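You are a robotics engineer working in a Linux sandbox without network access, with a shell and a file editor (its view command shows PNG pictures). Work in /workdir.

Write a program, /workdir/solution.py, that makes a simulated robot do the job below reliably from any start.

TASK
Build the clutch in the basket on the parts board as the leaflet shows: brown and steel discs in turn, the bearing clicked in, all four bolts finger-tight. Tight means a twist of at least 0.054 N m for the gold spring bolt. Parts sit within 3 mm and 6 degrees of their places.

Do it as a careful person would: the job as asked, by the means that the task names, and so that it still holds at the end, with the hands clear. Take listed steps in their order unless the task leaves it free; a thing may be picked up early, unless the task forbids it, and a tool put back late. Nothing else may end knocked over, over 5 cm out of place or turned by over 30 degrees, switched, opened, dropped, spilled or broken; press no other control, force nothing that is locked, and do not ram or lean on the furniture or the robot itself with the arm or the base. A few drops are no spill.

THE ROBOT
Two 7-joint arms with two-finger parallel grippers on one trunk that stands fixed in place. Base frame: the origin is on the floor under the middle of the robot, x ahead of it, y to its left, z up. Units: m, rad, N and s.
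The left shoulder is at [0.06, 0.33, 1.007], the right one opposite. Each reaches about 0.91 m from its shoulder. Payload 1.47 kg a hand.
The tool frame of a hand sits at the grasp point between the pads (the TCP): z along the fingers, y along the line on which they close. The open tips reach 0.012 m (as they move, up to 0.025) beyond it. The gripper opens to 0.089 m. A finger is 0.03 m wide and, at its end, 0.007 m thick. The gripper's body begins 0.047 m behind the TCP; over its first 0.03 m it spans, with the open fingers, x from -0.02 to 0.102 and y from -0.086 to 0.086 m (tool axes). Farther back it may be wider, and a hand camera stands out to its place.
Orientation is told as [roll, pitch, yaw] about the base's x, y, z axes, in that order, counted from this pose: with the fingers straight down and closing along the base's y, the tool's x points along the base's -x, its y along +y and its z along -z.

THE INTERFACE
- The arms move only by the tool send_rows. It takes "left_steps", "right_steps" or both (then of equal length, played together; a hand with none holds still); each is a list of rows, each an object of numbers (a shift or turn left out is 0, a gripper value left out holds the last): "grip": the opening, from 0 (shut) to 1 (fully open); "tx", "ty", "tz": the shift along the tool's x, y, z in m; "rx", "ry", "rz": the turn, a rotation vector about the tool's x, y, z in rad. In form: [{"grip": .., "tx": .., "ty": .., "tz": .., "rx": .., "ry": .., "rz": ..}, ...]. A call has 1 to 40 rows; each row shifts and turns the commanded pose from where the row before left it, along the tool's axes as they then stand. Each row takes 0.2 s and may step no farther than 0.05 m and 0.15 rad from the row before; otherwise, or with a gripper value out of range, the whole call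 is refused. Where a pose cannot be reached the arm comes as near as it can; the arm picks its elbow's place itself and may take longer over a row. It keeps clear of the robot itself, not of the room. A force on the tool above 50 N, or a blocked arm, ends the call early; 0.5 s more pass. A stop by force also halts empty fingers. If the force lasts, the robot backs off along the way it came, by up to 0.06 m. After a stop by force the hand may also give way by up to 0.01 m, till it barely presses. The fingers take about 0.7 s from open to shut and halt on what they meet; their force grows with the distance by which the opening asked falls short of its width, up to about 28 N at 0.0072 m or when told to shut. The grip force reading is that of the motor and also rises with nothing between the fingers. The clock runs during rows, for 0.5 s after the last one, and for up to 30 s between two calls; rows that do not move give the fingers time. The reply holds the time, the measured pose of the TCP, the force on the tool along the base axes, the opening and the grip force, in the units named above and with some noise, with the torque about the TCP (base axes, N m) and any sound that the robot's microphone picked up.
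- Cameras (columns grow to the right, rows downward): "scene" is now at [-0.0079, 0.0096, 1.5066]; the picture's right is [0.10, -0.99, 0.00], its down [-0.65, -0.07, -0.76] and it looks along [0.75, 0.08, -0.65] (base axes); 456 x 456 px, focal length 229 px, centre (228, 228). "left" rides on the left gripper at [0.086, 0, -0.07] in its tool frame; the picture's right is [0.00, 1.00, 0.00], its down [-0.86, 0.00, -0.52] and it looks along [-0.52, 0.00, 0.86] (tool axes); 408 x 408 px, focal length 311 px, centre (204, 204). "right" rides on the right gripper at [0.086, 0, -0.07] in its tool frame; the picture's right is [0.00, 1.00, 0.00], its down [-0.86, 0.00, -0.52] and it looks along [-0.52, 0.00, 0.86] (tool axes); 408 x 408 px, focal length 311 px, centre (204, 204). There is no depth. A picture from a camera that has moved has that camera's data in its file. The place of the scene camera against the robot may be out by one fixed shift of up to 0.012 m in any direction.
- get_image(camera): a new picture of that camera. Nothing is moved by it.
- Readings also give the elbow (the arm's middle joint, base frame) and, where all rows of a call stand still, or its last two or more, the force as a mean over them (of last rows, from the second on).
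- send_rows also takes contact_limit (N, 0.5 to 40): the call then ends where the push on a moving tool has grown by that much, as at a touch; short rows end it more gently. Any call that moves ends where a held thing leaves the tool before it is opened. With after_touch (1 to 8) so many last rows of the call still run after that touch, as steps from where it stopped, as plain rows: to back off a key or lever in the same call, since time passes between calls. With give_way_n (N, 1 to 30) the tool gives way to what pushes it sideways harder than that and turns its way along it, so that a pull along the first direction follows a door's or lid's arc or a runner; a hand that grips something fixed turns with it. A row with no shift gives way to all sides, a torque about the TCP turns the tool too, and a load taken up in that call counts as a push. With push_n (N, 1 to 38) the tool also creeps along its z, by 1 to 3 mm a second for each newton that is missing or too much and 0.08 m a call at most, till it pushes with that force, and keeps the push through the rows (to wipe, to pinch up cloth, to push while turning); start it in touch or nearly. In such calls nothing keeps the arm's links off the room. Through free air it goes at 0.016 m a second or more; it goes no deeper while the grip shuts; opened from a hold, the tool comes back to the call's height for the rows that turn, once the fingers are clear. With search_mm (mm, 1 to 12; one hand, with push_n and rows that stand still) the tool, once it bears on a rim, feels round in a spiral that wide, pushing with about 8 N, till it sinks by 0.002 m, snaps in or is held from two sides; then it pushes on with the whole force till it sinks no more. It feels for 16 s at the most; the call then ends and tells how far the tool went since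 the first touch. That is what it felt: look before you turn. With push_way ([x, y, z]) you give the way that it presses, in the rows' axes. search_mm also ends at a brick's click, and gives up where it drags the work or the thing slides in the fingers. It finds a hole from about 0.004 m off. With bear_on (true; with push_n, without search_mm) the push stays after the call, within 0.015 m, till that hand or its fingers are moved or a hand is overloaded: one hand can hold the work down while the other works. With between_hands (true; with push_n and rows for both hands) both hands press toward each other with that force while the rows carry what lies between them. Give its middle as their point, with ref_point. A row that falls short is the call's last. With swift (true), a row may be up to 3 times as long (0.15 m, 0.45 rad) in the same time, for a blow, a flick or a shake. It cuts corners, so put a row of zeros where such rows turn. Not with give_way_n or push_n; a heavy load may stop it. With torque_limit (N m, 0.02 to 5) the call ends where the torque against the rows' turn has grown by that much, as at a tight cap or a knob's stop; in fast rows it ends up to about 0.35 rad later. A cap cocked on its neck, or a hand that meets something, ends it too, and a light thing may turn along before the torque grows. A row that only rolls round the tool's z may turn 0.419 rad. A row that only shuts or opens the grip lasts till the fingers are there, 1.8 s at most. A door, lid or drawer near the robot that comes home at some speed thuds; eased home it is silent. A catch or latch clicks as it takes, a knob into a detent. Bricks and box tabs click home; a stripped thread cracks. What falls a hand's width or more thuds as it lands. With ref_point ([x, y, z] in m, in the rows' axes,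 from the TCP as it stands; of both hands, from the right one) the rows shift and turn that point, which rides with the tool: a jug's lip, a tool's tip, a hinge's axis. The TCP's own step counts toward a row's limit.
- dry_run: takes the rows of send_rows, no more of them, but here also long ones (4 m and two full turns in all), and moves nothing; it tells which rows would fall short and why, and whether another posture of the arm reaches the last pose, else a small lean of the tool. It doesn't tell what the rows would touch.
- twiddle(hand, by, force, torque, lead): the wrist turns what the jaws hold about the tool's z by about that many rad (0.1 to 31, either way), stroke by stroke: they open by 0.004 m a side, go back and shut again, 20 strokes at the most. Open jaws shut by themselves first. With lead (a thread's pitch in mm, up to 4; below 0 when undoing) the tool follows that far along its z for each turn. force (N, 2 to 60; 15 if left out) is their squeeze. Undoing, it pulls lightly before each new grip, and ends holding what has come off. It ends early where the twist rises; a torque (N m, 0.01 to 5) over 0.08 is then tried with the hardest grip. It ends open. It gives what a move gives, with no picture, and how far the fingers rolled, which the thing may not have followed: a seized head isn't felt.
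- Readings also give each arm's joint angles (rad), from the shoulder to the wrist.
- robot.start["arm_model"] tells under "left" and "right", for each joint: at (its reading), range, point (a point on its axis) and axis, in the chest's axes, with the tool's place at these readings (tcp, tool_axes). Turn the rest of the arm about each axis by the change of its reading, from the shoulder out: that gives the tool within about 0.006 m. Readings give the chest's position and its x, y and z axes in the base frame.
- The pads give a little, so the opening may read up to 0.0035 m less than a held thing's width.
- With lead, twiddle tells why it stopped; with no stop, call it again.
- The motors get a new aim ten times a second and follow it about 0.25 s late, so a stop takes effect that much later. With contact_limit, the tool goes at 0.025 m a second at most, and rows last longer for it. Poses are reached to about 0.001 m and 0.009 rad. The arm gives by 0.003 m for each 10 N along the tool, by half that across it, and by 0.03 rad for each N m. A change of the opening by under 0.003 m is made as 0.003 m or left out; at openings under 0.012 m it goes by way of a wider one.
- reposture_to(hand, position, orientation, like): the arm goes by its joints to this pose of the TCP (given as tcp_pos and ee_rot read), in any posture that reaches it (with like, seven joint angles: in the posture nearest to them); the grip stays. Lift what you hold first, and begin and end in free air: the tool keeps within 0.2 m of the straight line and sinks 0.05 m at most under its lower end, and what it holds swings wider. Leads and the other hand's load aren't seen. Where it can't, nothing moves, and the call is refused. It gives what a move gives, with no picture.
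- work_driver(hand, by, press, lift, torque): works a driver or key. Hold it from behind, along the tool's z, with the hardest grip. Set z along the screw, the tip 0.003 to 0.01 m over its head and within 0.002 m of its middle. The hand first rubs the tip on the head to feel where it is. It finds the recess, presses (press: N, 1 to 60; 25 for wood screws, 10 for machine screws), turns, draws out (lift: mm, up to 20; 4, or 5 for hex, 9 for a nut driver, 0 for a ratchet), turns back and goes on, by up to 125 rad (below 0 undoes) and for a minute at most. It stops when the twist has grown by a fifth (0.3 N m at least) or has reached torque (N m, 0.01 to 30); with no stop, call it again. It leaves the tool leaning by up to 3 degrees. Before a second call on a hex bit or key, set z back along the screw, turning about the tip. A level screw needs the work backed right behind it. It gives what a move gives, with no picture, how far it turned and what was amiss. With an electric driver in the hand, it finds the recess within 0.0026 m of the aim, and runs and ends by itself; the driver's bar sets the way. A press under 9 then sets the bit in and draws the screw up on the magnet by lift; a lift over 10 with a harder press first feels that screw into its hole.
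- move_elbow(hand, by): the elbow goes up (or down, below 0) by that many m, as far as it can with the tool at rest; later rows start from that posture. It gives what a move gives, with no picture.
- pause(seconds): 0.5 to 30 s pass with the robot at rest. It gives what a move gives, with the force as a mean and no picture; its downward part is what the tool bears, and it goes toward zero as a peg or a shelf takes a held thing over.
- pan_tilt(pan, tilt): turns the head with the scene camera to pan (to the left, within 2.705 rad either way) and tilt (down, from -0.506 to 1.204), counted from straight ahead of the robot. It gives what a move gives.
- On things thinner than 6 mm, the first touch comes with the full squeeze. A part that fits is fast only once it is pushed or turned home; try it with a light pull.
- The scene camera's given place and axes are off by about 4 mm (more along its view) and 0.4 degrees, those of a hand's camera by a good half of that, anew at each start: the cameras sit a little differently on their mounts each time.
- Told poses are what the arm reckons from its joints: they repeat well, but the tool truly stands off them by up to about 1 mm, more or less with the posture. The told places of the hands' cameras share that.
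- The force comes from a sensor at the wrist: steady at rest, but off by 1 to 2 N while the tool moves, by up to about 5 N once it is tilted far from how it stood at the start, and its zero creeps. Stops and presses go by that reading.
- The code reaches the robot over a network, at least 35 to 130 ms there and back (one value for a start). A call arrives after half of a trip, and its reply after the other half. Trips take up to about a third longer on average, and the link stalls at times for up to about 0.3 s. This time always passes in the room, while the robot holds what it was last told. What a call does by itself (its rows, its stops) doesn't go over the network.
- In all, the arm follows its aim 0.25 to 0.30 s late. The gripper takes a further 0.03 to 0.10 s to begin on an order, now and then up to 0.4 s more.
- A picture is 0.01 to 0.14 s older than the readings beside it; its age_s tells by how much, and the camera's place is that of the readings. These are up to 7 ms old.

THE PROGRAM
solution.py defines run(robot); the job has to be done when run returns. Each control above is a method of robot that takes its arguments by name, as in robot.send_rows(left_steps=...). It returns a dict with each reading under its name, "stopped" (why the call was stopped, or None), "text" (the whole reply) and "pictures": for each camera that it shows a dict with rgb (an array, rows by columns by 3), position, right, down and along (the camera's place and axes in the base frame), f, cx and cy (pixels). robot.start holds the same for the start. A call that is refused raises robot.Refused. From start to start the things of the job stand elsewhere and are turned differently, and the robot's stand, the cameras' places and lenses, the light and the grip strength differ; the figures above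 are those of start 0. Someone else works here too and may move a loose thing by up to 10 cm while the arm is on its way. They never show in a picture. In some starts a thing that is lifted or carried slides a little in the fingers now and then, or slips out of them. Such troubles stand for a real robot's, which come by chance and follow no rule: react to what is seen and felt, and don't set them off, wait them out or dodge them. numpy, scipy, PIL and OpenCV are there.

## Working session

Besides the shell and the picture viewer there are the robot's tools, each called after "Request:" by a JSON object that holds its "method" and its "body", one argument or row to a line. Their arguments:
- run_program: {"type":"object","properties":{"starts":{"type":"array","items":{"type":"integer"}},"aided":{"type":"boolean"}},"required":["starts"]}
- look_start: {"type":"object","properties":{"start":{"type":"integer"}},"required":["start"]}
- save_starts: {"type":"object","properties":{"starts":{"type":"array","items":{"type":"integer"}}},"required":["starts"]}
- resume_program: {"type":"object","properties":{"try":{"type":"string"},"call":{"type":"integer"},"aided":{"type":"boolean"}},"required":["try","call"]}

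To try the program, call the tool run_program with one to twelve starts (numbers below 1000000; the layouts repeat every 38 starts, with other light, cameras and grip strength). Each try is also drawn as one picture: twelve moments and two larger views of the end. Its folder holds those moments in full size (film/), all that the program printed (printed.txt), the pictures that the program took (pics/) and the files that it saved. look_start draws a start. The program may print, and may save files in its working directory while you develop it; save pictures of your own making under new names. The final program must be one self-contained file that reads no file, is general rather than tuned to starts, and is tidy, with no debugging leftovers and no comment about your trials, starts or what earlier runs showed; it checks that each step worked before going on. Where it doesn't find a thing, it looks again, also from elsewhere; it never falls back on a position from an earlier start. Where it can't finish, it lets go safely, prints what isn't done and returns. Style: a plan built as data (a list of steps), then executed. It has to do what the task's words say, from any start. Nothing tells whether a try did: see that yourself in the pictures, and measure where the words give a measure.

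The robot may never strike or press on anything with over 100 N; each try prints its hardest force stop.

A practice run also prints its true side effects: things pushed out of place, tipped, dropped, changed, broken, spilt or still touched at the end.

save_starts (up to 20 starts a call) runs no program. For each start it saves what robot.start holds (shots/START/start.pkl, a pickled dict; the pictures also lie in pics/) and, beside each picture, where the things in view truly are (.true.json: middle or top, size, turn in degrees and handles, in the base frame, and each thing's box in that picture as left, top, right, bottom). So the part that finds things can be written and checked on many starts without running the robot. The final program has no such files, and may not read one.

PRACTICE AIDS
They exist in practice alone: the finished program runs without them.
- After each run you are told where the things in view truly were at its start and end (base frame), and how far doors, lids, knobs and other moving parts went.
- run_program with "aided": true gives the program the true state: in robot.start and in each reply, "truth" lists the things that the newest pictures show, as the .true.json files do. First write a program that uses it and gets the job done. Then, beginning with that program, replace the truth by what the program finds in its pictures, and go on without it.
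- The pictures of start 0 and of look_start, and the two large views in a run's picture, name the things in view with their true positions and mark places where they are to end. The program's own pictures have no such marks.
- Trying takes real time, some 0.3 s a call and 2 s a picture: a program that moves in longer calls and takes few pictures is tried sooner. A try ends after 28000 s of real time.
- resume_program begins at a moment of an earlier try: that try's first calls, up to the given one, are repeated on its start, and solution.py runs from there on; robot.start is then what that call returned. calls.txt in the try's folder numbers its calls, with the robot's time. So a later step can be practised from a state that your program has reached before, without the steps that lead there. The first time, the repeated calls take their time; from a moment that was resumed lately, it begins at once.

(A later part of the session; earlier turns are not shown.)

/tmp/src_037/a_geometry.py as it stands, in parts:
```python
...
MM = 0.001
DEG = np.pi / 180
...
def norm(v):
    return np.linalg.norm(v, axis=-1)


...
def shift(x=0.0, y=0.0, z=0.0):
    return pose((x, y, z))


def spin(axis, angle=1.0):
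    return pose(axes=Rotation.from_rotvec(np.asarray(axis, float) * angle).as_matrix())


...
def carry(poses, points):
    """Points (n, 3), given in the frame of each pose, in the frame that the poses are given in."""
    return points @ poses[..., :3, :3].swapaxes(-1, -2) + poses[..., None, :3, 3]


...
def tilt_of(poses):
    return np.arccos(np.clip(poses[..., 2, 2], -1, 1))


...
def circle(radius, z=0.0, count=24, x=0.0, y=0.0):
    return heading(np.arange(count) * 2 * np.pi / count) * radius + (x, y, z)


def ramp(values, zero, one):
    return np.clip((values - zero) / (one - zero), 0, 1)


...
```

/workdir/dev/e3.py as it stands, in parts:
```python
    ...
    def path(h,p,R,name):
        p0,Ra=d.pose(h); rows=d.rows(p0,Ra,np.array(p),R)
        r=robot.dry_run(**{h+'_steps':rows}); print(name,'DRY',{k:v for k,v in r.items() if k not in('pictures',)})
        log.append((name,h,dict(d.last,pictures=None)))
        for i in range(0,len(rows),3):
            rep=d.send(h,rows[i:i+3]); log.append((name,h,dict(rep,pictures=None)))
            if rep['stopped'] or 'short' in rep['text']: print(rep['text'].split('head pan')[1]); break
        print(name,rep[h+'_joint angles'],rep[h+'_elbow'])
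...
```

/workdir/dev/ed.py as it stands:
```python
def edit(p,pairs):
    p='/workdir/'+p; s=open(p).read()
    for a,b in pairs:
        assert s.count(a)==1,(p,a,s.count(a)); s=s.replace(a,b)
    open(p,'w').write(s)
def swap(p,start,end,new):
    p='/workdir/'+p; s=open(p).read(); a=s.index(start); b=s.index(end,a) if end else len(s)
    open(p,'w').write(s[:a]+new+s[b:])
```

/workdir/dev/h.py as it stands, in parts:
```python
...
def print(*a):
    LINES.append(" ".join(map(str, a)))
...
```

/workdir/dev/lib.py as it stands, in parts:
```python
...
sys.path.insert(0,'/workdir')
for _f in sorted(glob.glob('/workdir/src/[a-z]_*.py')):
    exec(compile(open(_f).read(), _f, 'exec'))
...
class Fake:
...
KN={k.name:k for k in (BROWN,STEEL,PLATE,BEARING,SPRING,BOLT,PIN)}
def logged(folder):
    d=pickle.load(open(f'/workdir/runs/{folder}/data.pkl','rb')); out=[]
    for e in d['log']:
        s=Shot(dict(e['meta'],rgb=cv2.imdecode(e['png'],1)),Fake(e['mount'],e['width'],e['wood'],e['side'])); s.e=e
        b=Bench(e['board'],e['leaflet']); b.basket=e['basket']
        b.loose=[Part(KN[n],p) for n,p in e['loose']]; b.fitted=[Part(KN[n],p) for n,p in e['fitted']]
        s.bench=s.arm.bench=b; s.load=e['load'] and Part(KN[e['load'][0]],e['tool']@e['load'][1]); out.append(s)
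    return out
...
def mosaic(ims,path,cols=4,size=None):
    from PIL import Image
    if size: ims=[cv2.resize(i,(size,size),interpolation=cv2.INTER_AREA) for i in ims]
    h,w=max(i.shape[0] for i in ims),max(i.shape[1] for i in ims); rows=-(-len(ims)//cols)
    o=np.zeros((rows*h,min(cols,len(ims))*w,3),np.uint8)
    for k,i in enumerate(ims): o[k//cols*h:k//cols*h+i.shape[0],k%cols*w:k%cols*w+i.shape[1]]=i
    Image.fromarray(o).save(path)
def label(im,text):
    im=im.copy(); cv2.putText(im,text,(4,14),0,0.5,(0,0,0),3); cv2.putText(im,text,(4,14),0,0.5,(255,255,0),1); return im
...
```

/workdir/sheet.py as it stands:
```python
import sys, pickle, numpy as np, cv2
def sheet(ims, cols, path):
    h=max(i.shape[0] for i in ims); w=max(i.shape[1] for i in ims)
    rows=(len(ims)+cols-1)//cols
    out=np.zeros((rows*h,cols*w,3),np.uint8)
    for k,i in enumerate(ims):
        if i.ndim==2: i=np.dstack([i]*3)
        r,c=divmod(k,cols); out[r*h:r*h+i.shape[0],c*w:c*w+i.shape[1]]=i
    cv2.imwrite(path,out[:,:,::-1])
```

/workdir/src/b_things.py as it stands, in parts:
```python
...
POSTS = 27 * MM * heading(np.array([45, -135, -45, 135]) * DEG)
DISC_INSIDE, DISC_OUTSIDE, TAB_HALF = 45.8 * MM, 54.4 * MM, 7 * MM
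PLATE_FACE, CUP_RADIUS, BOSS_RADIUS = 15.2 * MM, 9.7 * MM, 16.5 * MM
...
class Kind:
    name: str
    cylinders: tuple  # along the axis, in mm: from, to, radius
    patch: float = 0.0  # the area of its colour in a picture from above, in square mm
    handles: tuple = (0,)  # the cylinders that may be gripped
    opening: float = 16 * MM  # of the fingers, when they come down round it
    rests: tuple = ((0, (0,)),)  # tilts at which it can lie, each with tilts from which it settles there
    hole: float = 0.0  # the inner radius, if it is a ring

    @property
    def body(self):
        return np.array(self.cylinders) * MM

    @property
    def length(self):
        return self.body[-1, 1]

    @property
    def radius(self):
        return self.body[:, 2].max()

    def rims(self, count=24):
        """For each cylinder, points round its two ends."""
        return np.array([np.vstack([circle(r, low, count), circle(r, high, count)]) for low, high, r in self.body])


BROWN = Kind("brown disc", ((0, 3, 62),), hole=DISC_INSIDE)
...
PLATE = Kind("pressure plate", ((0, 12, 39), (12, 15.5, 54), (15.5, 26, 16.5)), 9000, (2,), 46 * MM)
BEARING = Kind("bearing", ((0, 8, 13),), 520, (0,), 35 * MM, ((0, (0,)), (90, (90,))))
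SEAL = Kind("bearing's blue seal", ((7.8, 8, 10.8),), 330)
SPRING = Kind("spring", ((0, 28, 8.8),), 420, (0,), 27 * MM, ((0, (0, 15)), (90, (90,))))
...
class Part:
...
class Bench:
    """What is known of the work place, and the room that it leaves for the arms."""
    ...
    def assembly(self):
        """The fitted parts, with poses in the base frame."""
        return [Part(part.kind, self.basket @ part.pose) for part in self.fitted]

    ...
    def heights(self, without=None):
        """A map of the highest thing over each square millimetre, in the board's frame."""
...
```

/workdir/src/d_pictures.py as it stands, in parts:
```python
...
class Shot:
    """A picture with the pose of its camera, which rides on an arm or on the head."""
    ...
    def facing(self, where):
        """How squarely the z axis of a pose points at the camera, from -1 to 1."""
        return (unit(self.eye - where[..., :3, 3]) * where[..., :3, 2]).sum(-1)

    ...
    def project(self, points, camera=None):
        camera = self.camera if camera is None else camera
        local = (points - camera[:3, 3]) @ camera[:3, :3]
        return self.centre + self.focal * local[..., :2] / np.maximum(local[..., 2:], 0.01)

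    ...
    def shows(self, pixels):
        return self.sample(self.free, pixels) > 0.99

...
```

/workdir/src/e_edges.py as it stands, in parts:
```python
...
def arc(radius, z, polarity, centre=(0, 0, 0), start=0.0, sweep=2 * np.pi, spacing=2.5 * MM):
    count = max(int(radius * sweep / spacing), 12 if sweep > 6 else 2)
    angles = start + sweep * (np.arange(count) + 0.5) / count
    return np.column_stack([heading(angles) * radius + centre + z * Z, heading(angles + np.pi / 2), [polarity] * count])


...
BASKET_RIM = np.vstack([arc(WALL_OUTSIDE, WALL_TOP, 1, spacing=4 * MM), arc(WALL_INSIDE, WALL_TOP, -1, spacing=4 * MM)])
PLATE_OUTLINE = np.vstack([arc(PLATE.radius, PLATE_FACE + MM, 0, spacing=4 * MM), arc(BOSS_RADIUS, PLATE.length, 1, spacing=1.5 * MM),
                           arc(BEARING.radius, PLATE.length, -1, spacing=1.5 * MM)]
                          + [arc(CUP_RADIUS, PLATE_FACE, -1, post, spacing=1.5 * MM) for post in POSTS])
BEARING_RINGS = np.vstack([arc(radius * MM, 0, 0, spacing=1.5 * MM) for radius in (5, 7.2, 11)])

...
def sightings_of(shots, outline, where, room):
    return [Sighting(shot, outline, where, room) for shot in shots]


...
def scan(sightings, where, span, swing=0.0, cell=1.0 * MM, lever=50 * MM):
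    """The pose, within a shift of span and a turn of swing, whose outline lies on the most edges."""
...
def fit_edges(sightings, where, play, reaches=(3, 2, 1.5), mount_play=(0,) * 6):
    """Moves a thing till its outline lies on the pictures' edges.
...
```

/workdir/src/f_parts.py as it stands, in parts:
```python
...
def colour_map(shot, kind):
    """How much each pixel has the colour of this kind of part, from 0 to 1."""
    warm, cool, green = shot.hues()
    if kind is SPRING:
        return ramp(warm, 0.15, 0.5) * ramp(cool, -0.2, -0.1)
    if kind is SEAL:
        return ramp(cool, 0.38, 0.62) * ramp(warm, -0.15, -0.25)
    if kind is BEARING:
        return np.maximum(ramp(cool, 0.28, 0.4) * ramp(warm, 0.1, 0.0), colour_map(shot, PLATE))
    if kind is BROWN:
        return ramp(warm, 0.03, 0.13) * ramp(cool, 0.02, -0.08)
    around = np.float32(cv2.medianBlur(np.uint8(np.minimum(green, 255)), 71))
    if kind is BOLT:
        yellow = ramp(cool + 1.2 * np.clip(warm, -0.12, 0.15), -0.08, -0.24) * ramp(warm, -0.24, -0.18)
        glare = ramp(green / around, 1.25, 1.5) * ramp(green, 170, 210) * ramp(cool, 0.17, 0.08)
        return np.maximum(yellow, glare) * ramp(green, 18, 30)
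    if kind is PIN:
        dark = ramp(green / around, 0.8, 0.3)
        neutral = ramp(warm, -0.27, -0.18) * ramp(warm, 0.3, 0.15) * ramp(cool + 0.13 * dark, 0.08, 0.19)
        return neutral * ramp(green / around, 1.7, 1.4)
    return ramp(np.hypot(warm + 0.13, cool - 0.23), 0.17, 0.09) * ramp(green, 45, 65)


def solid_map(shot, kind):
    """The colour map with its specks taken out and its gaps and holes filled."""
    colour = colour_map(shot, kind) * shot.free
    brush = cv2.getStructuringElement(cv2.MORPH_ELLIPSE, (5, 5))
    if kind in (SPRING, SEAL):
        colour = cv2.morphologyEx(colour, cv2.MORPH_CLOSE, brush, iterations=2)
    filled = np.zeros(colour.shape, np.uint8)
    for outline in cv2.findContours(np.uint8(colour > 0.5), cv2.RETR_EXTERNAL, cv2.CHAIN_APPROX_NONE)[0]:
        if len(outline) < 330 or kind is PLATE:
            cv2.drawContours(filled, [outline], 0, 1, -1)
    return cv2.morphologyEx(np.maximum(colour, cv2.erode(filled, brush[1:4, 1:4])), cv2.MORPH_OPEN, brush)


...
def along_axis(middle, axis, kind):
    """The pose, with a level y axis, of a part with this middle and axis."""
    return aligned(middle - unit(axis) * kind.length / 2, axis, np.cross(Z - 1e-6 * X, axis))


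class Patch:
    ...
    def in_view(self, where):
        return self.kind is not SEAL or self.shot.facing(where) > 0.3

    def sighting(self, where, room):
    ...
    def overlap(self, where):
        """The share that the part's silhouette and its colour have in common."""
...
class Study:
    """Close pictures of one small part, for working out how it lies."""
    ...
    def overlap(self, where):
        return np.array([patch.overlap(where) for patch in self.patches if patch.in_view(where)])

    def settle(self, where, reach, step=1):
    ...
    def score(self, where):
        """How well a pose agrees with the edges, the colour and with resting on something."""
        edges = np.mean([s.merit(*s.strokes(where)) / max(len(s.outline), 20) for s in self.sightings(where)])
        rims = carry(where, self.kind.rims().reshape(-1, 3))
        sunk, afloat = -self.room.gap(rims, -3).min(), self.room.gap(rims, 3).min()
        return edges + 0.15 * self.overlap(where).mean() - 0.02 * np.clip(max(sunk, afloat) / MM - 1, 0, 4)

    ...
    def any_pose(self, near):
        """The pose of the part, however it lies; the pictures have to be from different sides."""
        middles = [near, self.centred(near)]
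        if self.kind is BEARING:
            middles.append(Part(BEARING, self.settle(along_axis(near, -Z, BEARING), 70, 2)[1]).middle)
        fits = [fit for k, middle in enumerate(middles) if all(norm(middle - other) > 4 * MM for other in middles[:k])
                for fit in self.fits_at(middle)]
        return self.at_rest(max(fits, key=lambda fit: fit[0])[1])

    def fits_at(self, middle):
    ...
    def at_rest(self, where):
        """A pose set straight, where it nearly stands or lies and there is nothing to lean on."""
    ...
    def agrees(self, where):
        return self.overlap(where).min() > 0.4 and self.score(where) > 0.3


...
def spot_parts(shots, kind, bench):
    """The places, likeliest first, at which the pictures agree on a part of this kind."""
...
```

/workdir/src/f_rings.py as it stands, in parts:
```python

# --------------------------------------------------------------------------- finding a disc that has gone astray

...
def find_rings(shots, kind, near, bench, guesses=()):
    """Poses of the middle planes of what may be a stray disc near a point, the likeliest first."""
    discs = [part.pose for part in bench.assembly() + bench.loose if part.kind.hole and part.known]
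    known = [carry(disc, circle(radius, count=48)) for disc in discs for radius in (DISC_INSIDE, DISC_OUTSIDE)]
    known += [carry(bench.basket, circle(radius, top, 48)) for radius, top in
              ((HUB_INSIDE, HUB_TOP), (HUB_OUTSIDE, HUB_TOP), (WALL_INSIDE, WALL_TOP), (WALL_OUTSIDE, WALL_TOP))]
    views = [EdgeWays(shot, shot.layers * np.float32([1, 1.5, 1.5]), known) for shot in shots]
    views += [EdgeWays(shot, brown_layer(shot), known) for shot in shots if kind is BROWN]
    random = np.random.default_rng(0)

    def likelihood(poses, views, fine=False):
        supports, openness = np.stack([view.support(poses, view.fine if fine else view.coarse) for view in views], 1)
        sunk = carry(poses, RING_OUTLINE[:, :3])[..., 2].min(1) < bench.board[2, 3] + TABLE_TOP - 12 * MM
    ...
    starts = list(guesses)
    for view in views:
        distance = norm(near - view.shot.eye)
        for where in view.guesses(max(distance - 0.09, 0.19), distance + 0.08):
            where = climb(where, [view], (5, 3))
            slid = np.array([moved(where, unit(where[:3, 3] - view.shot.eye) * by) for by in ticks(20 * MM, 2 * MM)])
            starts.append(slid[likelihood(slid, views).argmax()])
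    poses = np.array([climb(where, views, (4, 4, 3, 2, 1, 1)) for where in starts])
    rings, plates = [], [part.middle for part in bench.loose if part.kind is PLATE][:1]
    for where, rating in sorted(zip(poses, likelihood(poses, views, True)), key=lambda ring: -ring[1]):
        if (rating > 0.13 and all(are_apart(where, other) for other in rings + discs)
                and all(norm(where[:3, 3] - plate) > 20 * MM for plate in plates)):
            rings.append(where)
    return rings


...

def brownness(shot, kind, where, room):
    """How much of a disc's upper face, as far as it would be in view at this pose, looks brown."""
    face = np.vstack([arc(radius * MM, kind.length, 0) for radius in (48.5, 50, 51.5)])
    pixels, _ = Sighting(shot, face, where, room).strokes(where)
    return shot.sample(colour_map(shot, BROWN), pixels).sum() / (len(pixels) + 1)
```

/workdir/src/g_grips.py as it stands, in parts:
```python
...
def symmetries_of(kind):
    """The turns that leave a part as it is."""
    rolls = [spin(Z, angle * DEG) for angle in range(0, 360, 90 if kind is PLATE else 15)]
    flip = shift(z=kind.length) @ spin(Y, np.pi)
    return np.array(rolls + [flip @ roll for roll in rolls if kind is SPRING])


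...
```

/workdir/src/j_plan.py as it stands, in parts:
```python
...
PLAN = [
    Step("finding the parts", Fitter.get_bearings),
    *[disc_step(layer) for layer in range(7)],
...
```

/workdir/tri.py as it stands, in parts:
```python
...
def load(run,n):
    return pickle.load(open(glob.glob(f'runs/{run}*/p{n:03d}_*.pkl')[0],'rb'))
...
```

```bash
cd /workdir && cat > dev/b2.py <<'E'
# bearing poses from all logged runs of inspect pictures, and the check before the grip
exec(open('/workdir/dev/lib.py').read())
if not os.path.exists('/tmp/bear.pkl'):
    cases=[]
    for f in sorted(glob.glob('/workdir/runs/03[1-9]_*'))+sorted(glob.glob('/workdir/runs/04*')):
        try: d=pickle.load(open(f+'/data.pkl','rb'))
        except Exception: continue
        E=d['log']
        for i,e in enumerate(E):
            if e['step']=='bearing' and e['truth'] and 'board' in e:
                cases.append((os.path.basename(f),i,e))
    pickle.dump(cases,open('/tmp/bear.pkl','wb'))
def mk(e):
    s=Shot(dict(e['meta'],rgb=cv2.imdecode(e['png'],1)),Fake(e['mount'],e['width'],e['wood'],e['side'])); s.e=e
    b=Bench(e['board'],e['leaflet']); b.basket=e['basket']
    b.loose=[Part(KN[n],p) for n,p,*_ in e['loose']]; b.fitted=[Part(KN[n],p) for n,p in e['fitted']]; s.bench=s.arm.bench=b
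    return s
C=pickle.load(open('/tmp/bear.pkl','rb'))
def truth(e):
    T=[t for t in e['truth'] if 'bearing' in t['name']]; return T[0] if T else None
def guess(e):
    G=[Part(BEARING,p) for n,p,*_ in e['loose'] if n=='bearing']; return G[0] if G else None
if __name__=='__main__':
    part,parts=int(sys.argv[1]),int(sys.argv[2]); k=0; good=0
    for (f,i,e),(f2,i2,e2) in zip(C,C[1:]):
        if f==f2 and e['tag']==e2['tag']=='look<inspect' and truth(e2) and guess(e) and norm(guess(e).middle-guess(e2).middle)<0.02 and norm(guess(e).middle-truth(e2)['centre'])<0.035:
            T=truth(e2); k+=1
            if k%parts!=part or (T['tilt']<3 and k%4>1 and len(sys.argv)<4): continue
            S=[mk(e),mk(e2)]; b=S[0].bench; p=next(p for p in b.loose if p.kind is BEARING)
            st=Study(BEARING,S,b.heights(without=p)); w=st.any_pose(p.middle)
            err=norm(Part(BEARING,w).middle-T['centre'])/MM; ok=err<2.5 and abs(tilt_of(w)/DEG-T['tilt'])<8
            if ok and st.agrees(w) and T['tilt']<3: good+=1; continue
            print(f[:3],f[9:],i,'guess %.0f err %.1f tilt %d/%d'%(norm(p.middle-T['centre'])/MM,err,tilt_of(w)/DEG+.5,T['tilt']),'score %.2f'%st.score(w),st.overlap(w).round(2),np.round([s.facing(w) for s in S],2),'' if ok else 'WRONG','' if st.agrees(w) else 'REJECT',flush=True)
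    print('upright good',good)
E
python3 -c "
__name__='x'
exec(open('/workdir/dev/b2.py').read()); print(len(C))"; (time python3 dev/b2.py 0 2 > /tmp/b0.txt) & python3 dev/b2.py 1 2 > /tmp/b1.txt; wait; sort /tmp/b0.txt /tmp/b1.txt
```

```text
353
031 1153 46 guess 12 err 0.8 tilt 47/47 score 0.63 [0.77 0.81 0.92] [0.17 0.84]  
031 1153 47 guess 12 err 1.1 tilt 47/47 score 0.68 [0.81 0.91 0.94 0.96] [0.84 0.9 ]  
031 1153 48 guess 12 err 1.1 tilt 46/47 score 0.66 [0.91 0.9  0.96 0.96] [0.91 0.9 ]  
031 1153 49 guess 7 err 1.0 tilt 46/47 score 0.67 [0.9  0.81 0.95 0.93] [0.9  0.86]  
031 1156 48 guess 12 err 1.0 tilt 51/48 score 0.62 [0.83 0.88 0.92 0.95] [0.81 0.93]  
031 1156 49 guess 12 err 0.9 tilt 47/48 score 0.64 [0.88 0.95 0.94 0.94] [0.92 0.98]  
031 1156 50 guess 7 err 1.1 tilt 48/48 score 0.61 [0.94 0.74 0.93 0.86] [0.98 0.59]  
037 1153 51 guess 11 err 3.6 tilt 122/47 score 0.42 [0.67 0.77] [0.04 0.07] WRONG 
038 1902 51 guess 10 err 1.5 tilt 56/54 score 0.58 [0.85 0.56 0.93] [ 0.65 -0.22]  
038 1916 51 guess 12 err 0.5 tilt 51/48 score 0.64 [0.84 0.87 0.93 0.95] [0.81 0.92]  
038 1927 57 guess 10 err 1.1 tilt 180/180 score 0.59 [0.6  0.57] [-0.79 -0.61]  
038 1927 60 guess 10 err 0.8 tilt 180/180 score 0.58 [0.53 0.54] [-0.84 -0.63]  
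038 1927 63 guess 10 err 0.8 tilt 180/180 score 0.56 [0.6  0.47] [-0.83 -0.64]  
039 1905 24 guess 12 err 0.5 tilt 87/90 score 0.54 [0.85 0.79] [-0.33 -0.71]  
039 1905 27 guess 31 err 0.9 tilt 92/90 score 0.55 [0.87 0.49 0.94] [0.53 0.18]  
039 1905 31 guess 2 err 1.1 tilt 88/90 score 0.48 [0.57 0.46] [-0.5  -0.33]  
039 1921 24 guess 4 err 1.4 tilt 88/90 score 0.55 [0.85 0.8 ] [-0.39 -0.58]  
039 1921 28 guess 1 err 0.5 tilt 89/90 score 0.47 [0.76 0.38] [-0.54 -0.08]  REJECT
039 1921 29 guess 1 err 1.0 tilt 85/90 score 0.40 [0.36 0.68] [ 0.17 -0.39]  REJECT
039 1921 37 guess 14 err 9.1 tilt 157/90 score 0.32 [0.65 0.25] [-0.51 -0.5 ] WRONG REJECT
039 1921 38 guess 14 err 0.9 tilt 89/90 score 0.41 [0.65 0.83] [ 0.1  -0.51]  
039 1921 41 guess 0 err 1.3 tilt 93/90 score 0.57 [0.49 0.79 0.95] [-0.57  0.73]  
039 1921 44 guess 1 err 0.6 tilt 88/90 score 0.46 [0.58 0.35] [-0.41 -0.57]  REJECT
039 1921 45 guess 1 err 1.4 tilt 91/90 score 0.46 [0.33 0.92 0.32] [-0.6   0.38]  REJECT
039 1921 53 guess 11 err 1.4 tilt 88/90 score 0.57 [0.94 0.82] [-0.5  -0.35]  
039 1921 56 guess 1 err 0.5 tilt 88/90 score 0.46 [0.54 0.35] [-0.41 -0.57]  REJECT
039 1921 57 guess 1 err 1.2 tilt 91/90 score 0.46 [0.34 0.91 0.31] [-0.6   0.37]  REJECT
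039 1921 65 guess 12 err 1.2 tilt 88/90 score 0.57 [0.92 0.89] [-0.39 -0.57]  
039 1921 68 guess 1 err 0.5 tilt 89/90 score 0.45 [0.56 0.35] [-0.41 -0.57]  REJECT
039 1921 69 guess 1 err 1.5 tilt 91/90 score 0.46 [0.34 0.92 0.32] [-0.59  0.38]  REJECT
039 1921 77 guess 11 err 1.3 tilt 92/90 score 0.63 [0.91 0.87 0.93 0.92] [0.44 0.6 ]  
039 1921 81 guess 2 err 0.4 tilt 89/90 score 0.48 [0.79 0.4 ] [-0.53 -0.07]  REJECT
039 1921 82 guess 2 err 0.6 tilt 89/90 score 0.46 [0.39 0.65] [ 0.14 -0.45]  REJECT
039 1921 90 guess 22 err 2.6 tilt 84/90 score 0.40 [0.64 0.39] [-0.26 -0.56] WRONG REJECT
039 1921 91 guess 22 err 4.9 tilt 119/90 score 0.38 [0.38 0.59] [-0.63 -0.05] WRONG REJECT
upright good 12
upright good 13
real	1m43.600s
user	1m38.844s
sys	0m2.263s
```

```bash
cd /workdir && cat > dev/b3.py <<'E'
__name__='x'
exec(open('/workdir/dev/b2.py').read())
ims=[]
want=[('039_start1921',k) for k in (24,25,28,29,30,37,38,43,44,46,90,91,92)]+[('039_start1905',k) for k in (24,25,31,32)]+[('038_start1927',k) for k in (57,58)]+[('037_start1153',51),('039_start1920',38)]
for f,i,e in C:
    if (f,i) in want and truth(e):
        s=mk(e); u,v=s.project(np.array(truth(e)['centre'])).astype(int).clip(40,368)
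        crop=lambda a: cv2.resize(np.ascontiguousarray(a[v-40:v+40,u-40:u+40]),None,fx=2.4,fy=2.4,interpolation=cv2.INTER_NEAREST)
        g=lambda m: np.uint8(np.clip(m,0,1)*255)
        back=solid_map(s,UNDERSIDE) if 'UNDERSIDE' in globals() else 0*s.free
        ims+=[label(crop(np.uint8(np.clip(s.rgb*1.4,0,255))),f'{f[-4:]} {i}'),crop(np.dstack([g(back),g(solid_map(s,BEARING))//2,g(solid_map(s,SEAL))]))]
mosaic(ims,'/workdir/v/b3.png',8)
E
python3 dev/b3.py
```

```text
(no output)
```

View /workdir/v/b3.png

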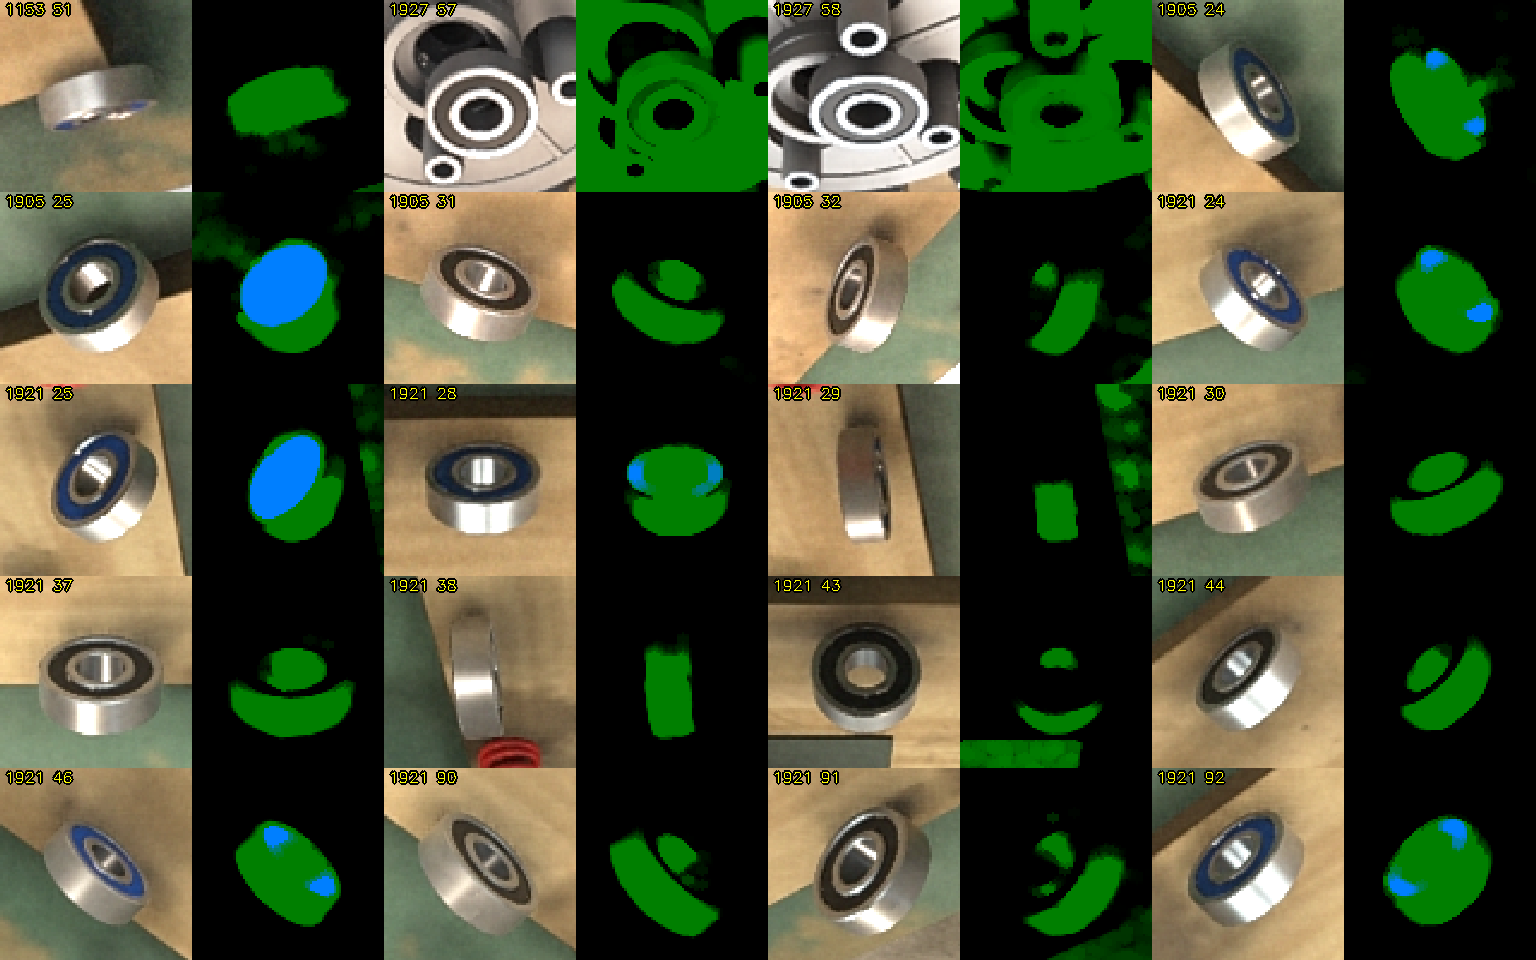

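```bash
cd /workdir && cp -r src /tmp/src_039 && python3 - <<'E'
exec(open('/workdir/dev/ed.py').read())
edit('src/f_parts.py',[
('''    if kind is BEARING:
        return np.maximum(ramp(cool, 0.28, 0.4) * ramp(warm, 0.1, 0.0), colour_map(shot, PLATE))
    if kind is BROWN:
        return ramp(warm, 0.03, 0.13) * ramp(cool, 0.02, -0.08)
    around = np.float32(cv2.medianBlur(np.uint8(np.minimum(green, 255)), 71))
''','''    if kind is BROWN:
        return ramp(warm, 0.03, 0.13) * ramp(cool, 0.02, -0.08)
    around = np.float32(cv2.medianBlur(np.uint8(np.minimum(green, 255)), 71))
    if kind is BEARING:
        return np.max([ramp(cool, 0.28, 0.4) * ramp(warm, 0.1, 0.0), ramp(green / around, 0.45, 0.3), colour_map(shot, PLATE)], 0)
'''),
('''    if kind in (SPRING, SEAL):
        colour = cv2.morphologyEx(colour, cv2.MORPH_CLOSE, brush, iterations=2)
''','''    if kind in (SPRING, SEAL, BEARING):
        colour = cv2.morphologyEx(colour, cv2.MORPH_CLOSE, brush, iterations=1 if kind is BEARING else 2)
'''),
('''    for outline in cv2.findContours(np.uint8(colour > 0.5), cv2.RETR_EXTERNAL, cv2.CHAIN_APPROX_NONE)[0]:
        if len(outline) < 330 or kind is PLATE:
            cv2.drawContours(filled, [outline], 0, 1, -1)
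''','''    for outline in cv2.findContours(np.uint8(colour > (0.25 if kind is SEAL else 0.5)), cv2.RETR_EXTERNAL, cv2.CHAIN_APPROX_NONE)[0]:
        if len(outline) < 330 or kind is PLATE:
            cv2.drawContours(filled, [cv2.convexHull(outline) if kind is SEAL else outline], 0, 1, -1)
'''),
('''        return np.array([patch.overlap(where) for patch in self.patches if patch.in_view(where)])
''','''        """For each patch, how well its colour agrees with a pose; a bearing's underside must not be blue."""
        flipped = where @ self.kind.flip
        return np.array([patch.overlap(where) for patch in self.patches if patch.in_view(where)]
                        + [0.8 - 2 * patch.overlap(flipped) for patch in self.patches if patch.kind is SEAL and patch.in_view(flipped)])
'''),
("self.shot.facing(where) > 0.3\n","self.shot.facing(where) > 0.35\n"),
])
edit('src/b_things.py',[('''    def rims(self, count=24):''','''    @property
    def flip(self):
        return shift(z=self.length) @ spin(Y, np.pi)

    def rims(self, count=24):''')])
edit('src/g_grips.py',[('''    flip = shift(z=kind.length) @ spin(Y, np.pi)
    return np.array(rolls + [flip @ roll for roll in rolls if kind is SPRING])''','''    return np.array(rolls + [kind.flip @ roll for roll in rolls if kind is SPRING])''')])
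E
python3 dev/b3.py;  (python3 dev/b2.py 0 2 > /tmp/b0.txt) & python3 dev/b2.py 1 2 > /tmp/b1.txt; wait; sort /tmp/b0.txt /tmp/b1.txt | cut -c1-130
```

```text
031 1153 46 guess 12 err 0.8 tilt 47/47 score 0.62 [0.74 0.78 0.93] [0.17 0.84]  
031 1153 47 guess 12 err 1.1 tilt 47/47 score 0.67 [0.78 0.91 0.94 0.96] [0.84 0.9 ]  
031 1153 48 guess 12 err 1.1 tilt 46/47 score 0.66 [0.92 0.91 0.96 0.96] [0.91 0.9 ]  
031 1153 49 guess 7 err 1.0 tilt 46/47 score 0.66 [0.91 0.78 0.95 0.93] [0.9  0.86]  
031 1156 48 guess 12 err 1.0 tilt 50/48 score 0.61 [0.74 0.79 0.92 0.95] [0.81 0.93]  
031 1156 49 guess 12 err 0.9 tilt 47/48 score 0.62 [0.8  0.88 0.95 0.94] [0.92 0.98]  
031 1156 50 guess 7 err 1.1 tilt 47/48 score 0.59 [0.87 0.66 0.93 0.86] [0.98 0.59]  
037 1153 51 guess 11 err 0.7 tilt 46/47 score 0.52 [0.79 0.88] [0.18 0.15]  
038 1902 51 guess 10 err 1.5 tilt 56/54 score 0.58 [0.83 0.65 0.93] [ 0.65 -0.22]  
038 1916 51 guess 12 err 0.5 tilt 51/48 score 0.63 [0.74 0.75 0.93 0.95] [0.81 0.92]  
038 1927 57 guess 10 err 1.1 tilt 180/180 score 0.57 [0.62 0.58 0.8  0.8 ] [-0.79 -0.61]  
038 1927 60 guess 10 err 0.8 tilt 180/180 score 0.58 [0.59 0.55 0.8  0.8 ] [-0.84 -0.63]  
038 1927 63 guess 10 err 0.8 tilt 180/180 score 0.56 [0.62 0.55 0.8  0.8 ] [-0.83 -0.64]  
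039 1905 24 guess 12 err 0.6 tilt 94/90 score 0.52 [0.79 0.72 0.32 0.91] [0.36 0.72]  REJECT
039 1905 27 guess 31 err 0.9 tilt 92/90 score 0.55 [0.88 0.53 0.94] [0.53 0.18]  
039 1905 31 guess 2 err 1.1 tilt 88/90 score 0.53 [0.87 0.7  0.8  0.8 ] [-0.5  -0.33]  
039 1921 24 guess 4 err 1.4 tilt 93/90 score 0.60 [0.86 0.82 0.7  0.9 ] [0.42 0.6 ]  
039 1921 28 guess 1 err 1.3 tilt 95/90 score 0.52 [0.82 0.43 0.89] [0.52 0.06]  
039 1921 29 guess 1 err 0.8 tilt 90/90 score 0.48 [0.4  0.84 0.8 ] [ 0.13 -0.46]  REJECT
039 1921 37 guess 14 err 8.5 tilt 157/90 score 0.36 [0.9  0.27 0.8  0.8 ] [-0.5 -0.5] WRONG REJECT
039 1921 38 guess 14 err 0.9 tilt 89/90 score 0.33 [ 0.65  0.83 -0.95] [ 0.1  -0.51]  REJECT
039 1921 41 guess 0 err 1.3 tilt 93/90 score 0.58 [0.78 0.84 0.95 0.8 ] [-0.56  0.73]  
039 1921 44 guess 1 err 0.6 tilt 88/90 score 0.52 [0.82 0.77 0.8  0.8 ] [-0.41 -0.56]  
039 1921 45 guess 1 err 1.4 tilt 91/90 score 0.54 [0.73 0.93 0.63 0.8 ] [-0.6   0.38]  
039 1921 53 guess 11 err 1.4 tilt 92/90 score 0.63 [0.94 0.84 0.95 0.84] [0.54 0.38]  
039 1921 56 guess 1 err 0.5 tilt 88/90 score 0.52 [0.83 0.77 0.8  0.8 ] [-0.41 -0.57]  
039 1921 57 guess 1 err 1.2 tilt 91/90 score 0.56 [0.74 0.92 0.81 0.8 ] [-0.6   0.37]  
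039 1921 65 guess 12 err 1.2 tilt 92/90 score 0.63 [0.92 0.89 0.9  0.92] [0.43 0.6 ]  
039 1921 68 guess 1 err 0.4 tilt 89/90 score 0.51 [0.83 0.76 0.8  0.8 ] [-0.41 -0.57]  
039 1921 69 guess 1 err 1.5 tilt 91/90 score 0.53 [0.74 0.92 0.61 0.8 ] [-0.59  0.37]  
039 1921 77 guess 11 err 1.3 tilt 92/90 score 0.63 [0.91 0.88 0.93 0.92] [0.44 0.6 ]  
039 1921 81 guess 2 err 1.3 tilt 95/90 score 0.51 [0.85 0.44 0.89] [0.5  0.01]  
039 1921 82 guess 2 err 0.7 tilt 90/90 score 0.49 [0.4  0.89 0.8 ] [ 0.13 -0.46]  REJECT
039 1921 90 guess 22 err 1.6 tilt 88/90 score 0.53 [0.82 0.8  0.8  0.8 ] [-0.35 -0.57]  
039 1921 91 guess 22 err 1.1 tilt 92/90 score 0.58 [0.79 0.86 0.89 0.8 ] [-0.58  0.48]  
upright good 12
upright good 13
```

View /workdir/v/b3.png

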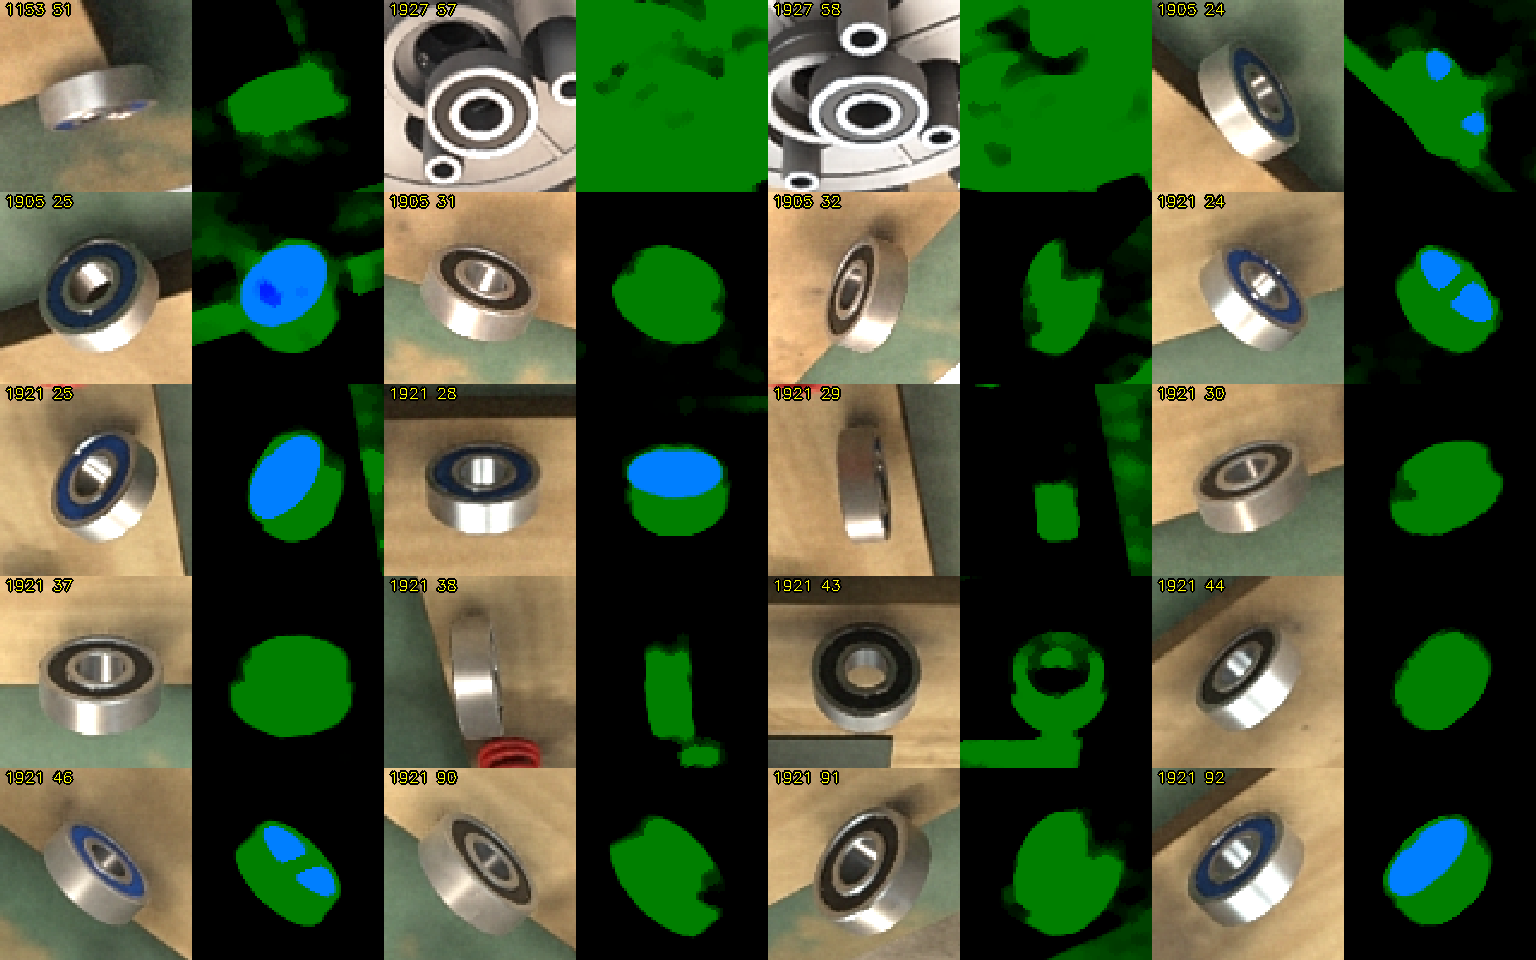

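```bash
cd /workdir && python3 - <<'E'
exec(open('/workdir/dev/ed.py').read())
edit('src/f_parts.py',[
('''        return self.overlap(where).min() > 0.4 and self.score(where) > 0.3
''','''        shares = self.overlap(where)
        return shares.mean() > 0.4 and shares.min() > (0.25 if self.kind is BEARING else 0.4) and self.score(where) > 0.3
'''),
('''        return self.at_rest(max(fits, key=lambda fit: fit[0])[1])
''','''        where = max(fits, key=lambda fit: fit[0])[1]
        if self.kind is BEARING:
            where = max(where, along_axis(Part(BEARING, where).middle, -where[:3, 2], BEARING), key=self.score)
        return self.at_rest(where)
'''),
])
E
cat > dev/b4.py <<'E'
# spotting of the bearing in the survey pictures: rank and likelihood of the true place
import sys
src=sys.argv[1]
exec(open('/workdir/dev/lib.py').read().replace('/workdir/src/',src+'/'))
out=[]
for f in sorted(glob.glob('/workdir/runs/03[1789]_*')):
    d=pickle.load(open(f+'/data.pkl','rb')); S=[]; T=None
    for e in d['log']:
        if e['step']=='finding the parts' and e['tag']=='look<tour':
            s=Shot(dict(e['meta'],rgb=cv2.imdecode(e['png'],1)),Fake(e['mount'],e['width'],e['wood'],e['side'])); b=Bench(e['board'],e['leaflet']); s.arm.bench=b; S.append(s)
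            T=next((t for t in e['truth'] or [] if 'bearing' in t['name']),T)
    if not S or T is None: continue
    sp=spot_parts(S,BEARING,b); r=[(k,l) for k,(l,m) in enumerate(sp) if norm(m-T['centre'])<0.02]
    out.append('%s:%s'%(f[-4:],'%d/%.2f/%.2f'%(r[0][0],r[0][1],max([l for k,(l,m) in enumerate(sp) if k!=r[0][0]]+[0])) if r else 'MISS'))
print(' '.join(out))
E
python3 dev/b4.py /tmp/src_039 & python3 dev/b4.py /workdir/src > /tmp/n.txt; wait; cat /tmp/n.txt
```

```text
1140:0/0.75/0.19 1150:0/0.73/0.11 1153:0/0.62/0.09 1172:0/0.74/0.19 1906:0/0.74/0.00 1907:0/0.72/0.13 1911:0/0.74/0.05 1912:0/0.67/0.13 1916:0/0.73/0.18 1917:0/0.78/0.00 1924:0/0.74/0.00 1927:0/0.71/0.00 1928:0/0.84/0.00 1934:0/0.80/0.10 1936:0/0.69/0.00 1901:0/0.65/0.00 1903:0/0.81/0.21 1904:0/0.78/0.00 1905:0/0.13/0.13 1908:0/0.57/0.11 1909:0/0.72/0.00 1914:0/0.55/0.13 1918:0/0.72/0.13 1919:0/0.72/0.00 1921:0/0.80/0.00
1140:0/0.74/0.17 1150:0/0.73/0.23 1153:0/0.62/0.11 1172:0/0.74/0.21 1906:0/0.74/0.07 1907:0/0.72/0.15 1911:0/0.71/0.10 1912:0/0.67/0.13 1916:0/0.72/0.20 1917:0/0.78/0.14 1924:0/0.74/0.15 1927:0/0.71/0.26 1928:0/0.84/0.12 1934:0/0.80/0.08 1936:0/0.69/0.26 1901:0/0.59/0.12 1903:0/0.80/0.17 1904:0/0.76/0.04 1905:1/0.16/0.19 1908:0/0.46/0.12 1909:0/0.70/0.11 1914:0/0.55/0.25 1918:0/0.73/0.21 1919:0/0.70/0.25 1921:0/0.81/0.19
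```

```bash
cd /workdir && cat > dev/b5.py <<'E'
import sys
src=sys.argv[1]
exec(open('/workdir/dev/lib.py').read().replace('/workdir/src/',src+'/'))
out=[]
for f in '039_start1921','038_start1927','039_start1905','039_start1901','039_start1920':
    L=logged(f)
    for key,g in itertools.groupby(enumerate(L),lambda x:(x[1].e['step'],x[1].e['tag'])):
        g=list(g); S=[s for _,s in g]
        if key==('bearing','look<tour'):
            T=[t for s in S for t in s.e['truth'] or [] if 'bearing' in t['name']]
            if not T: continue
            T=T[-1]; sp=spot_parts(S,BEARING,S[-1].bench); r=[(k,l) for k,(l,m) in enumerate(sp) if norm(m-T['centre'])<0.025]
            out.append('%s#%d t%d:%s'%(f[-4:],g[0][0],T['tilt'],'%d/%.2f/%.2f'%(r[0][0],r[0][1],max([l for k,(l,m) in enumerate(sp) if k!=r[0][0]]+[0])) if r else 'MISS'))
print(' | '.join(out))
E
python3 dev/b5.py /tmp/src_039 & python3 dev/b5.py /workdir/src > /tmp/n.txt; wait; cat /tmp/n.txt
```

```text
1921#31 t90:0/0.23/0.00 | 1921#47 t90:0/0.71/0.00 | 1921#59 t90:0/0.46/0.00 | 1921#71 t90:0/0.49/0.00 | 1921#84 t90:0/0.23/0.00
1921#31 t90:0/0.27/0.12 | 1921#47 t90:0/0.72/0.08 | 1921#59 t90:0/0.46/0.13 | 1921#71 t90:0/0.50/0.12 | 1921#84 t90:0/0.26/0.12
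```

```bash
cd /workdir && python3 - <<'E'
exec(open('/workdir/dev/ed.py').read())
edit('src/f_rings.py',[
("# --------------------------------------------------------------------------- finding a disc that has gone astray","# --------------------------------------------------------------------------- finding discs and the plate by their rims"),
('''    """Poses of the middle planes of what may be a stray disc near a point, the likeliest first."""
    discs = [part.pose for part in bench.assembly() + bench.loose if part.kind.hole and part.known]
    known = [carry(disc, circle(radius, count=48)) for disc in discs for radius in (DISC_INSIDE, DISC_OUTSIDE)]
''','''    """Poses of the middle planes of what may be the rim of a disc or the plate near a point, the likeliest first."""
    discs = [part.pose for part in bench.assembly() + bench.loose if part.kind.hole and part.known]
    known = [carry(disc, circle(radius, count=48)) for disc in discs for radius in (DISC_INSIDE, DISC_OUTSIDE)]
'''),
('''    rings, plates = [], [part.middle for part in bench.loose if part.kind is PLATE][:1]
''','''    rings, plates = [], [part.middle for part in bench.loose if part.kind is PLATE and kind.hole][:1]
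'''),
("for other in rings + discs)\n","for other in rings + discs * (kind is not PLATE))\n"),
('''def brownness(''','''def fit_plate_edges(shots, where, play=(3, 3, 2, 1, 1, 5)):
    """The plate's pose, from near the given one; None if the pictures don't show it there."""
    where, share, _ = fit_edges(sightings_of(shots, PLATE_OUTLINE, where, None), where, play, (5, 3, 2, 1.5))
    PS.append(round(share,2))
    return where if share > 0.35 else None
PS=[]

def plate_on_ring(shots, ring):
    """The pose of the plate, boss up, whose rim is about ring; None if close pictures don't show it there."""
    where = along_axis(ring[:3, 3], ring[:3, 2] * np.copysign(1, ring[2, 2]), PLATE) @ shift(z=PLATE.length / 2 - PLATE_FACE)
    where, _, _ = fit_edges(sightings_of(shots, PLATE_RIMS, where, None), where, (5, 5, 5, 5, 5, 0), (8, 6, 4, 3))
    where = scan(sightings_of(shots, PLATE_OUTLINE, where, None), where, 3 * MM, 45 * DEG, 1.5 * MM, 27 * MM)
    return fit_plate_edges(shots, where, (3, 3, 3, 3, 3, 5))


def brownness('''),
])
edit('src/e_edges.py',[('''PLATE_OUTLINE = np.vstack([arc(PLATE.radius, PLATE_FACE + MM, 0, spacing=4 * MM), arc(BOSS_RADIUS, PLATE.length, 1, spacing=1.5 * MM),
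                           arc(BEARING.radius, PLATE.length, -1, spacing=1.5 * MM)]
                          + [arc(CUP_RADIUS, PLATE_FACE, -1, post, spacing=1.5 * MM) for post in POSTS])
''','''PLATE_RIMS = np.vstack([arc(PLATE.radius, PLATE_FACE + MM, 0, spacing=4 * MM), arc(BOSS_RADIUS, PLATE.length, 1, spacing=1.5 * MM),
                        arc(BEARING.radius, PLATE.length, -1, spacing=1.5 * MM)])
PLATE_OUTLINE = np.vstack([PLATE_RIMS] + [arc(CUP_RADIUS, PLATE_FACE, -1, post, spacing=1.5 * MM) for post in POSTS])
''')])
E
cat > dev/q3.py <<'E'
# ring search for the plate in logged pictures
exec(open('/workdir/dev/lib.py').read())
part=int(sys.argv[1]); ims=[]
F=sorted(glob.glob('/workdir/runs/039_*'))+sorted(glob.glob('/workdir/runs/038_*'))[:6]
for f in F[part::2]:
    L=logged(os.path.basename(f)); groups={}
    for i,s in enumerate(L):
        T=[t for t in s.e['truth'] or [] if 'plate' in t['name']]
        if T and i>=10 and s.e['step'] in('finding the parts','pressure plate') and not s.load:
            c=np.array(T[0]['centre']); groups.setdefault((*np.round(c/0.008).astype(int),T[0]['tilt']//6),[]).append((i,s,T[0]))
    for key,g in groups.items():
        c=np.array(g[0][2]['centre']); seen=lambda s: s.shows(s.project(c+circle(0.05))).mean()>0.8
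        far=[s for i,s,T in g if seen(s) and norm(s.eye-c)>0.21]; close=[s for i,s,T in g if seen(s) and s.e['tag']=='look<inspect']
        fs=[]
        for s in far:
            if all(norm(s.eye-o.eye)>0.08 for o in fs): fs.append(s)
        if len(fs)<2 or len(close)<2: continue
        fs=fs[:3]; t0=time.time(); b=close[0].bench; near=c+np.array([0.03,-0.02,0.01])
        R=find_rings(fs,PLATE,near,b)[:3]; res=[]
        for r in R:
            PS.clear(); w=plate_on_ring(close[:2],r)
            res.append('ring %.0f t%d -> %s %s'%(norm(r[:3,3]-c)/MM,min(tilt_of(r),np.pi-tilt_of(r))/DEG,PS,'-' if w is None else 'err %.1f t%.0f'%(norm(Part(PLATE,w).middle-c)/MM,tilt_of(w)/DEG)))
        print(f[-4:],g[0][0],len(fs),'true t%d'%g[0][2]['tilt'],' | '.join(res),'%.0fs'%(time.time()-t0),flush=True)
E
python3 dev/q3.py 0 > /tmp/b0.txt & python3 dev/q3.py 1 > /tmp/b1.txt; wait; sort /tmp/b0.txt /tmp/b1.txt
```

```text
1902 10 2 true t0 ring 1 t8 -> [0.75] err 0.5 t0 | ring 7 t5 -> [0.75] err 0.5 t0 | ring 5 t18 -> [0.23] - 8s
1903 19 3 true t28 ring 3 t25 -> [0.85] err 1.1 t28 | ring 2 t26 -> [0.85] err 1.1 t28 | ring 3 t47 -> [0.18] - 13s
1904 19 3 true t29 ring 4 t28 -> [0.76] err 0.7 t29 | ring 5 t44 -> [0.14] - | ring 61 t87 -> [0.08] - 13s
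1908 42 3 true t25 ring 4 t25 -> [0.75] err 0.3 t25 | ring 6 t65 -> [0.14] - | ring 23 t73 -> [0.12] - 13s
1909 10 2 true t0 ring 5 t0 -> [0.65] err 1.4 t0 | ring 2 t7 -> [0.65] err 1.4 t0 | ring 13 t10 -> [0.26] - 8s
1909 38 3 true t180  11s
1911 10 2 true t0 ring 2 t1 -> [0.64] err 0.7 t0 | ring 4 t36 -> [0.21] - | ring 13 t53 -> [0.18] - 8s
1914 16 3 true t0 ring 3 t0 -> [0.76] err 1.1 t0 | ring 6 t7 -> [0.21] - | ring 31 t74 -> [0.13] - 12s
1918 19 3 true t2 ring 4 t2 -> [0.86] err 1.2 t2 | ring 3 t11 -> [0.86] err 1.2 t2 | ring 4 t34 -> [0.23] - 13s
1919 17 3 true t0 ring 4 t1 -> [0.74] err 1.5 t0 | ring 14 t10 -> [0.17] - | ring 7 t44 -> [0.2] - 13s
1920 10 2 true t0 ring 4 t0 -> [0.81] err 0.5 t0 | ring 5 t15 -> [0.22] - | ring 19 t51 -> [0.19] - 8s
1920 19 2 true t0 ring 3 t2 -> [0.77] err 0.4 t0 | ring 3 t7 -> [0.35] err 2.2 t4 | ring 6 t41 -> [0.16] - 8s
```

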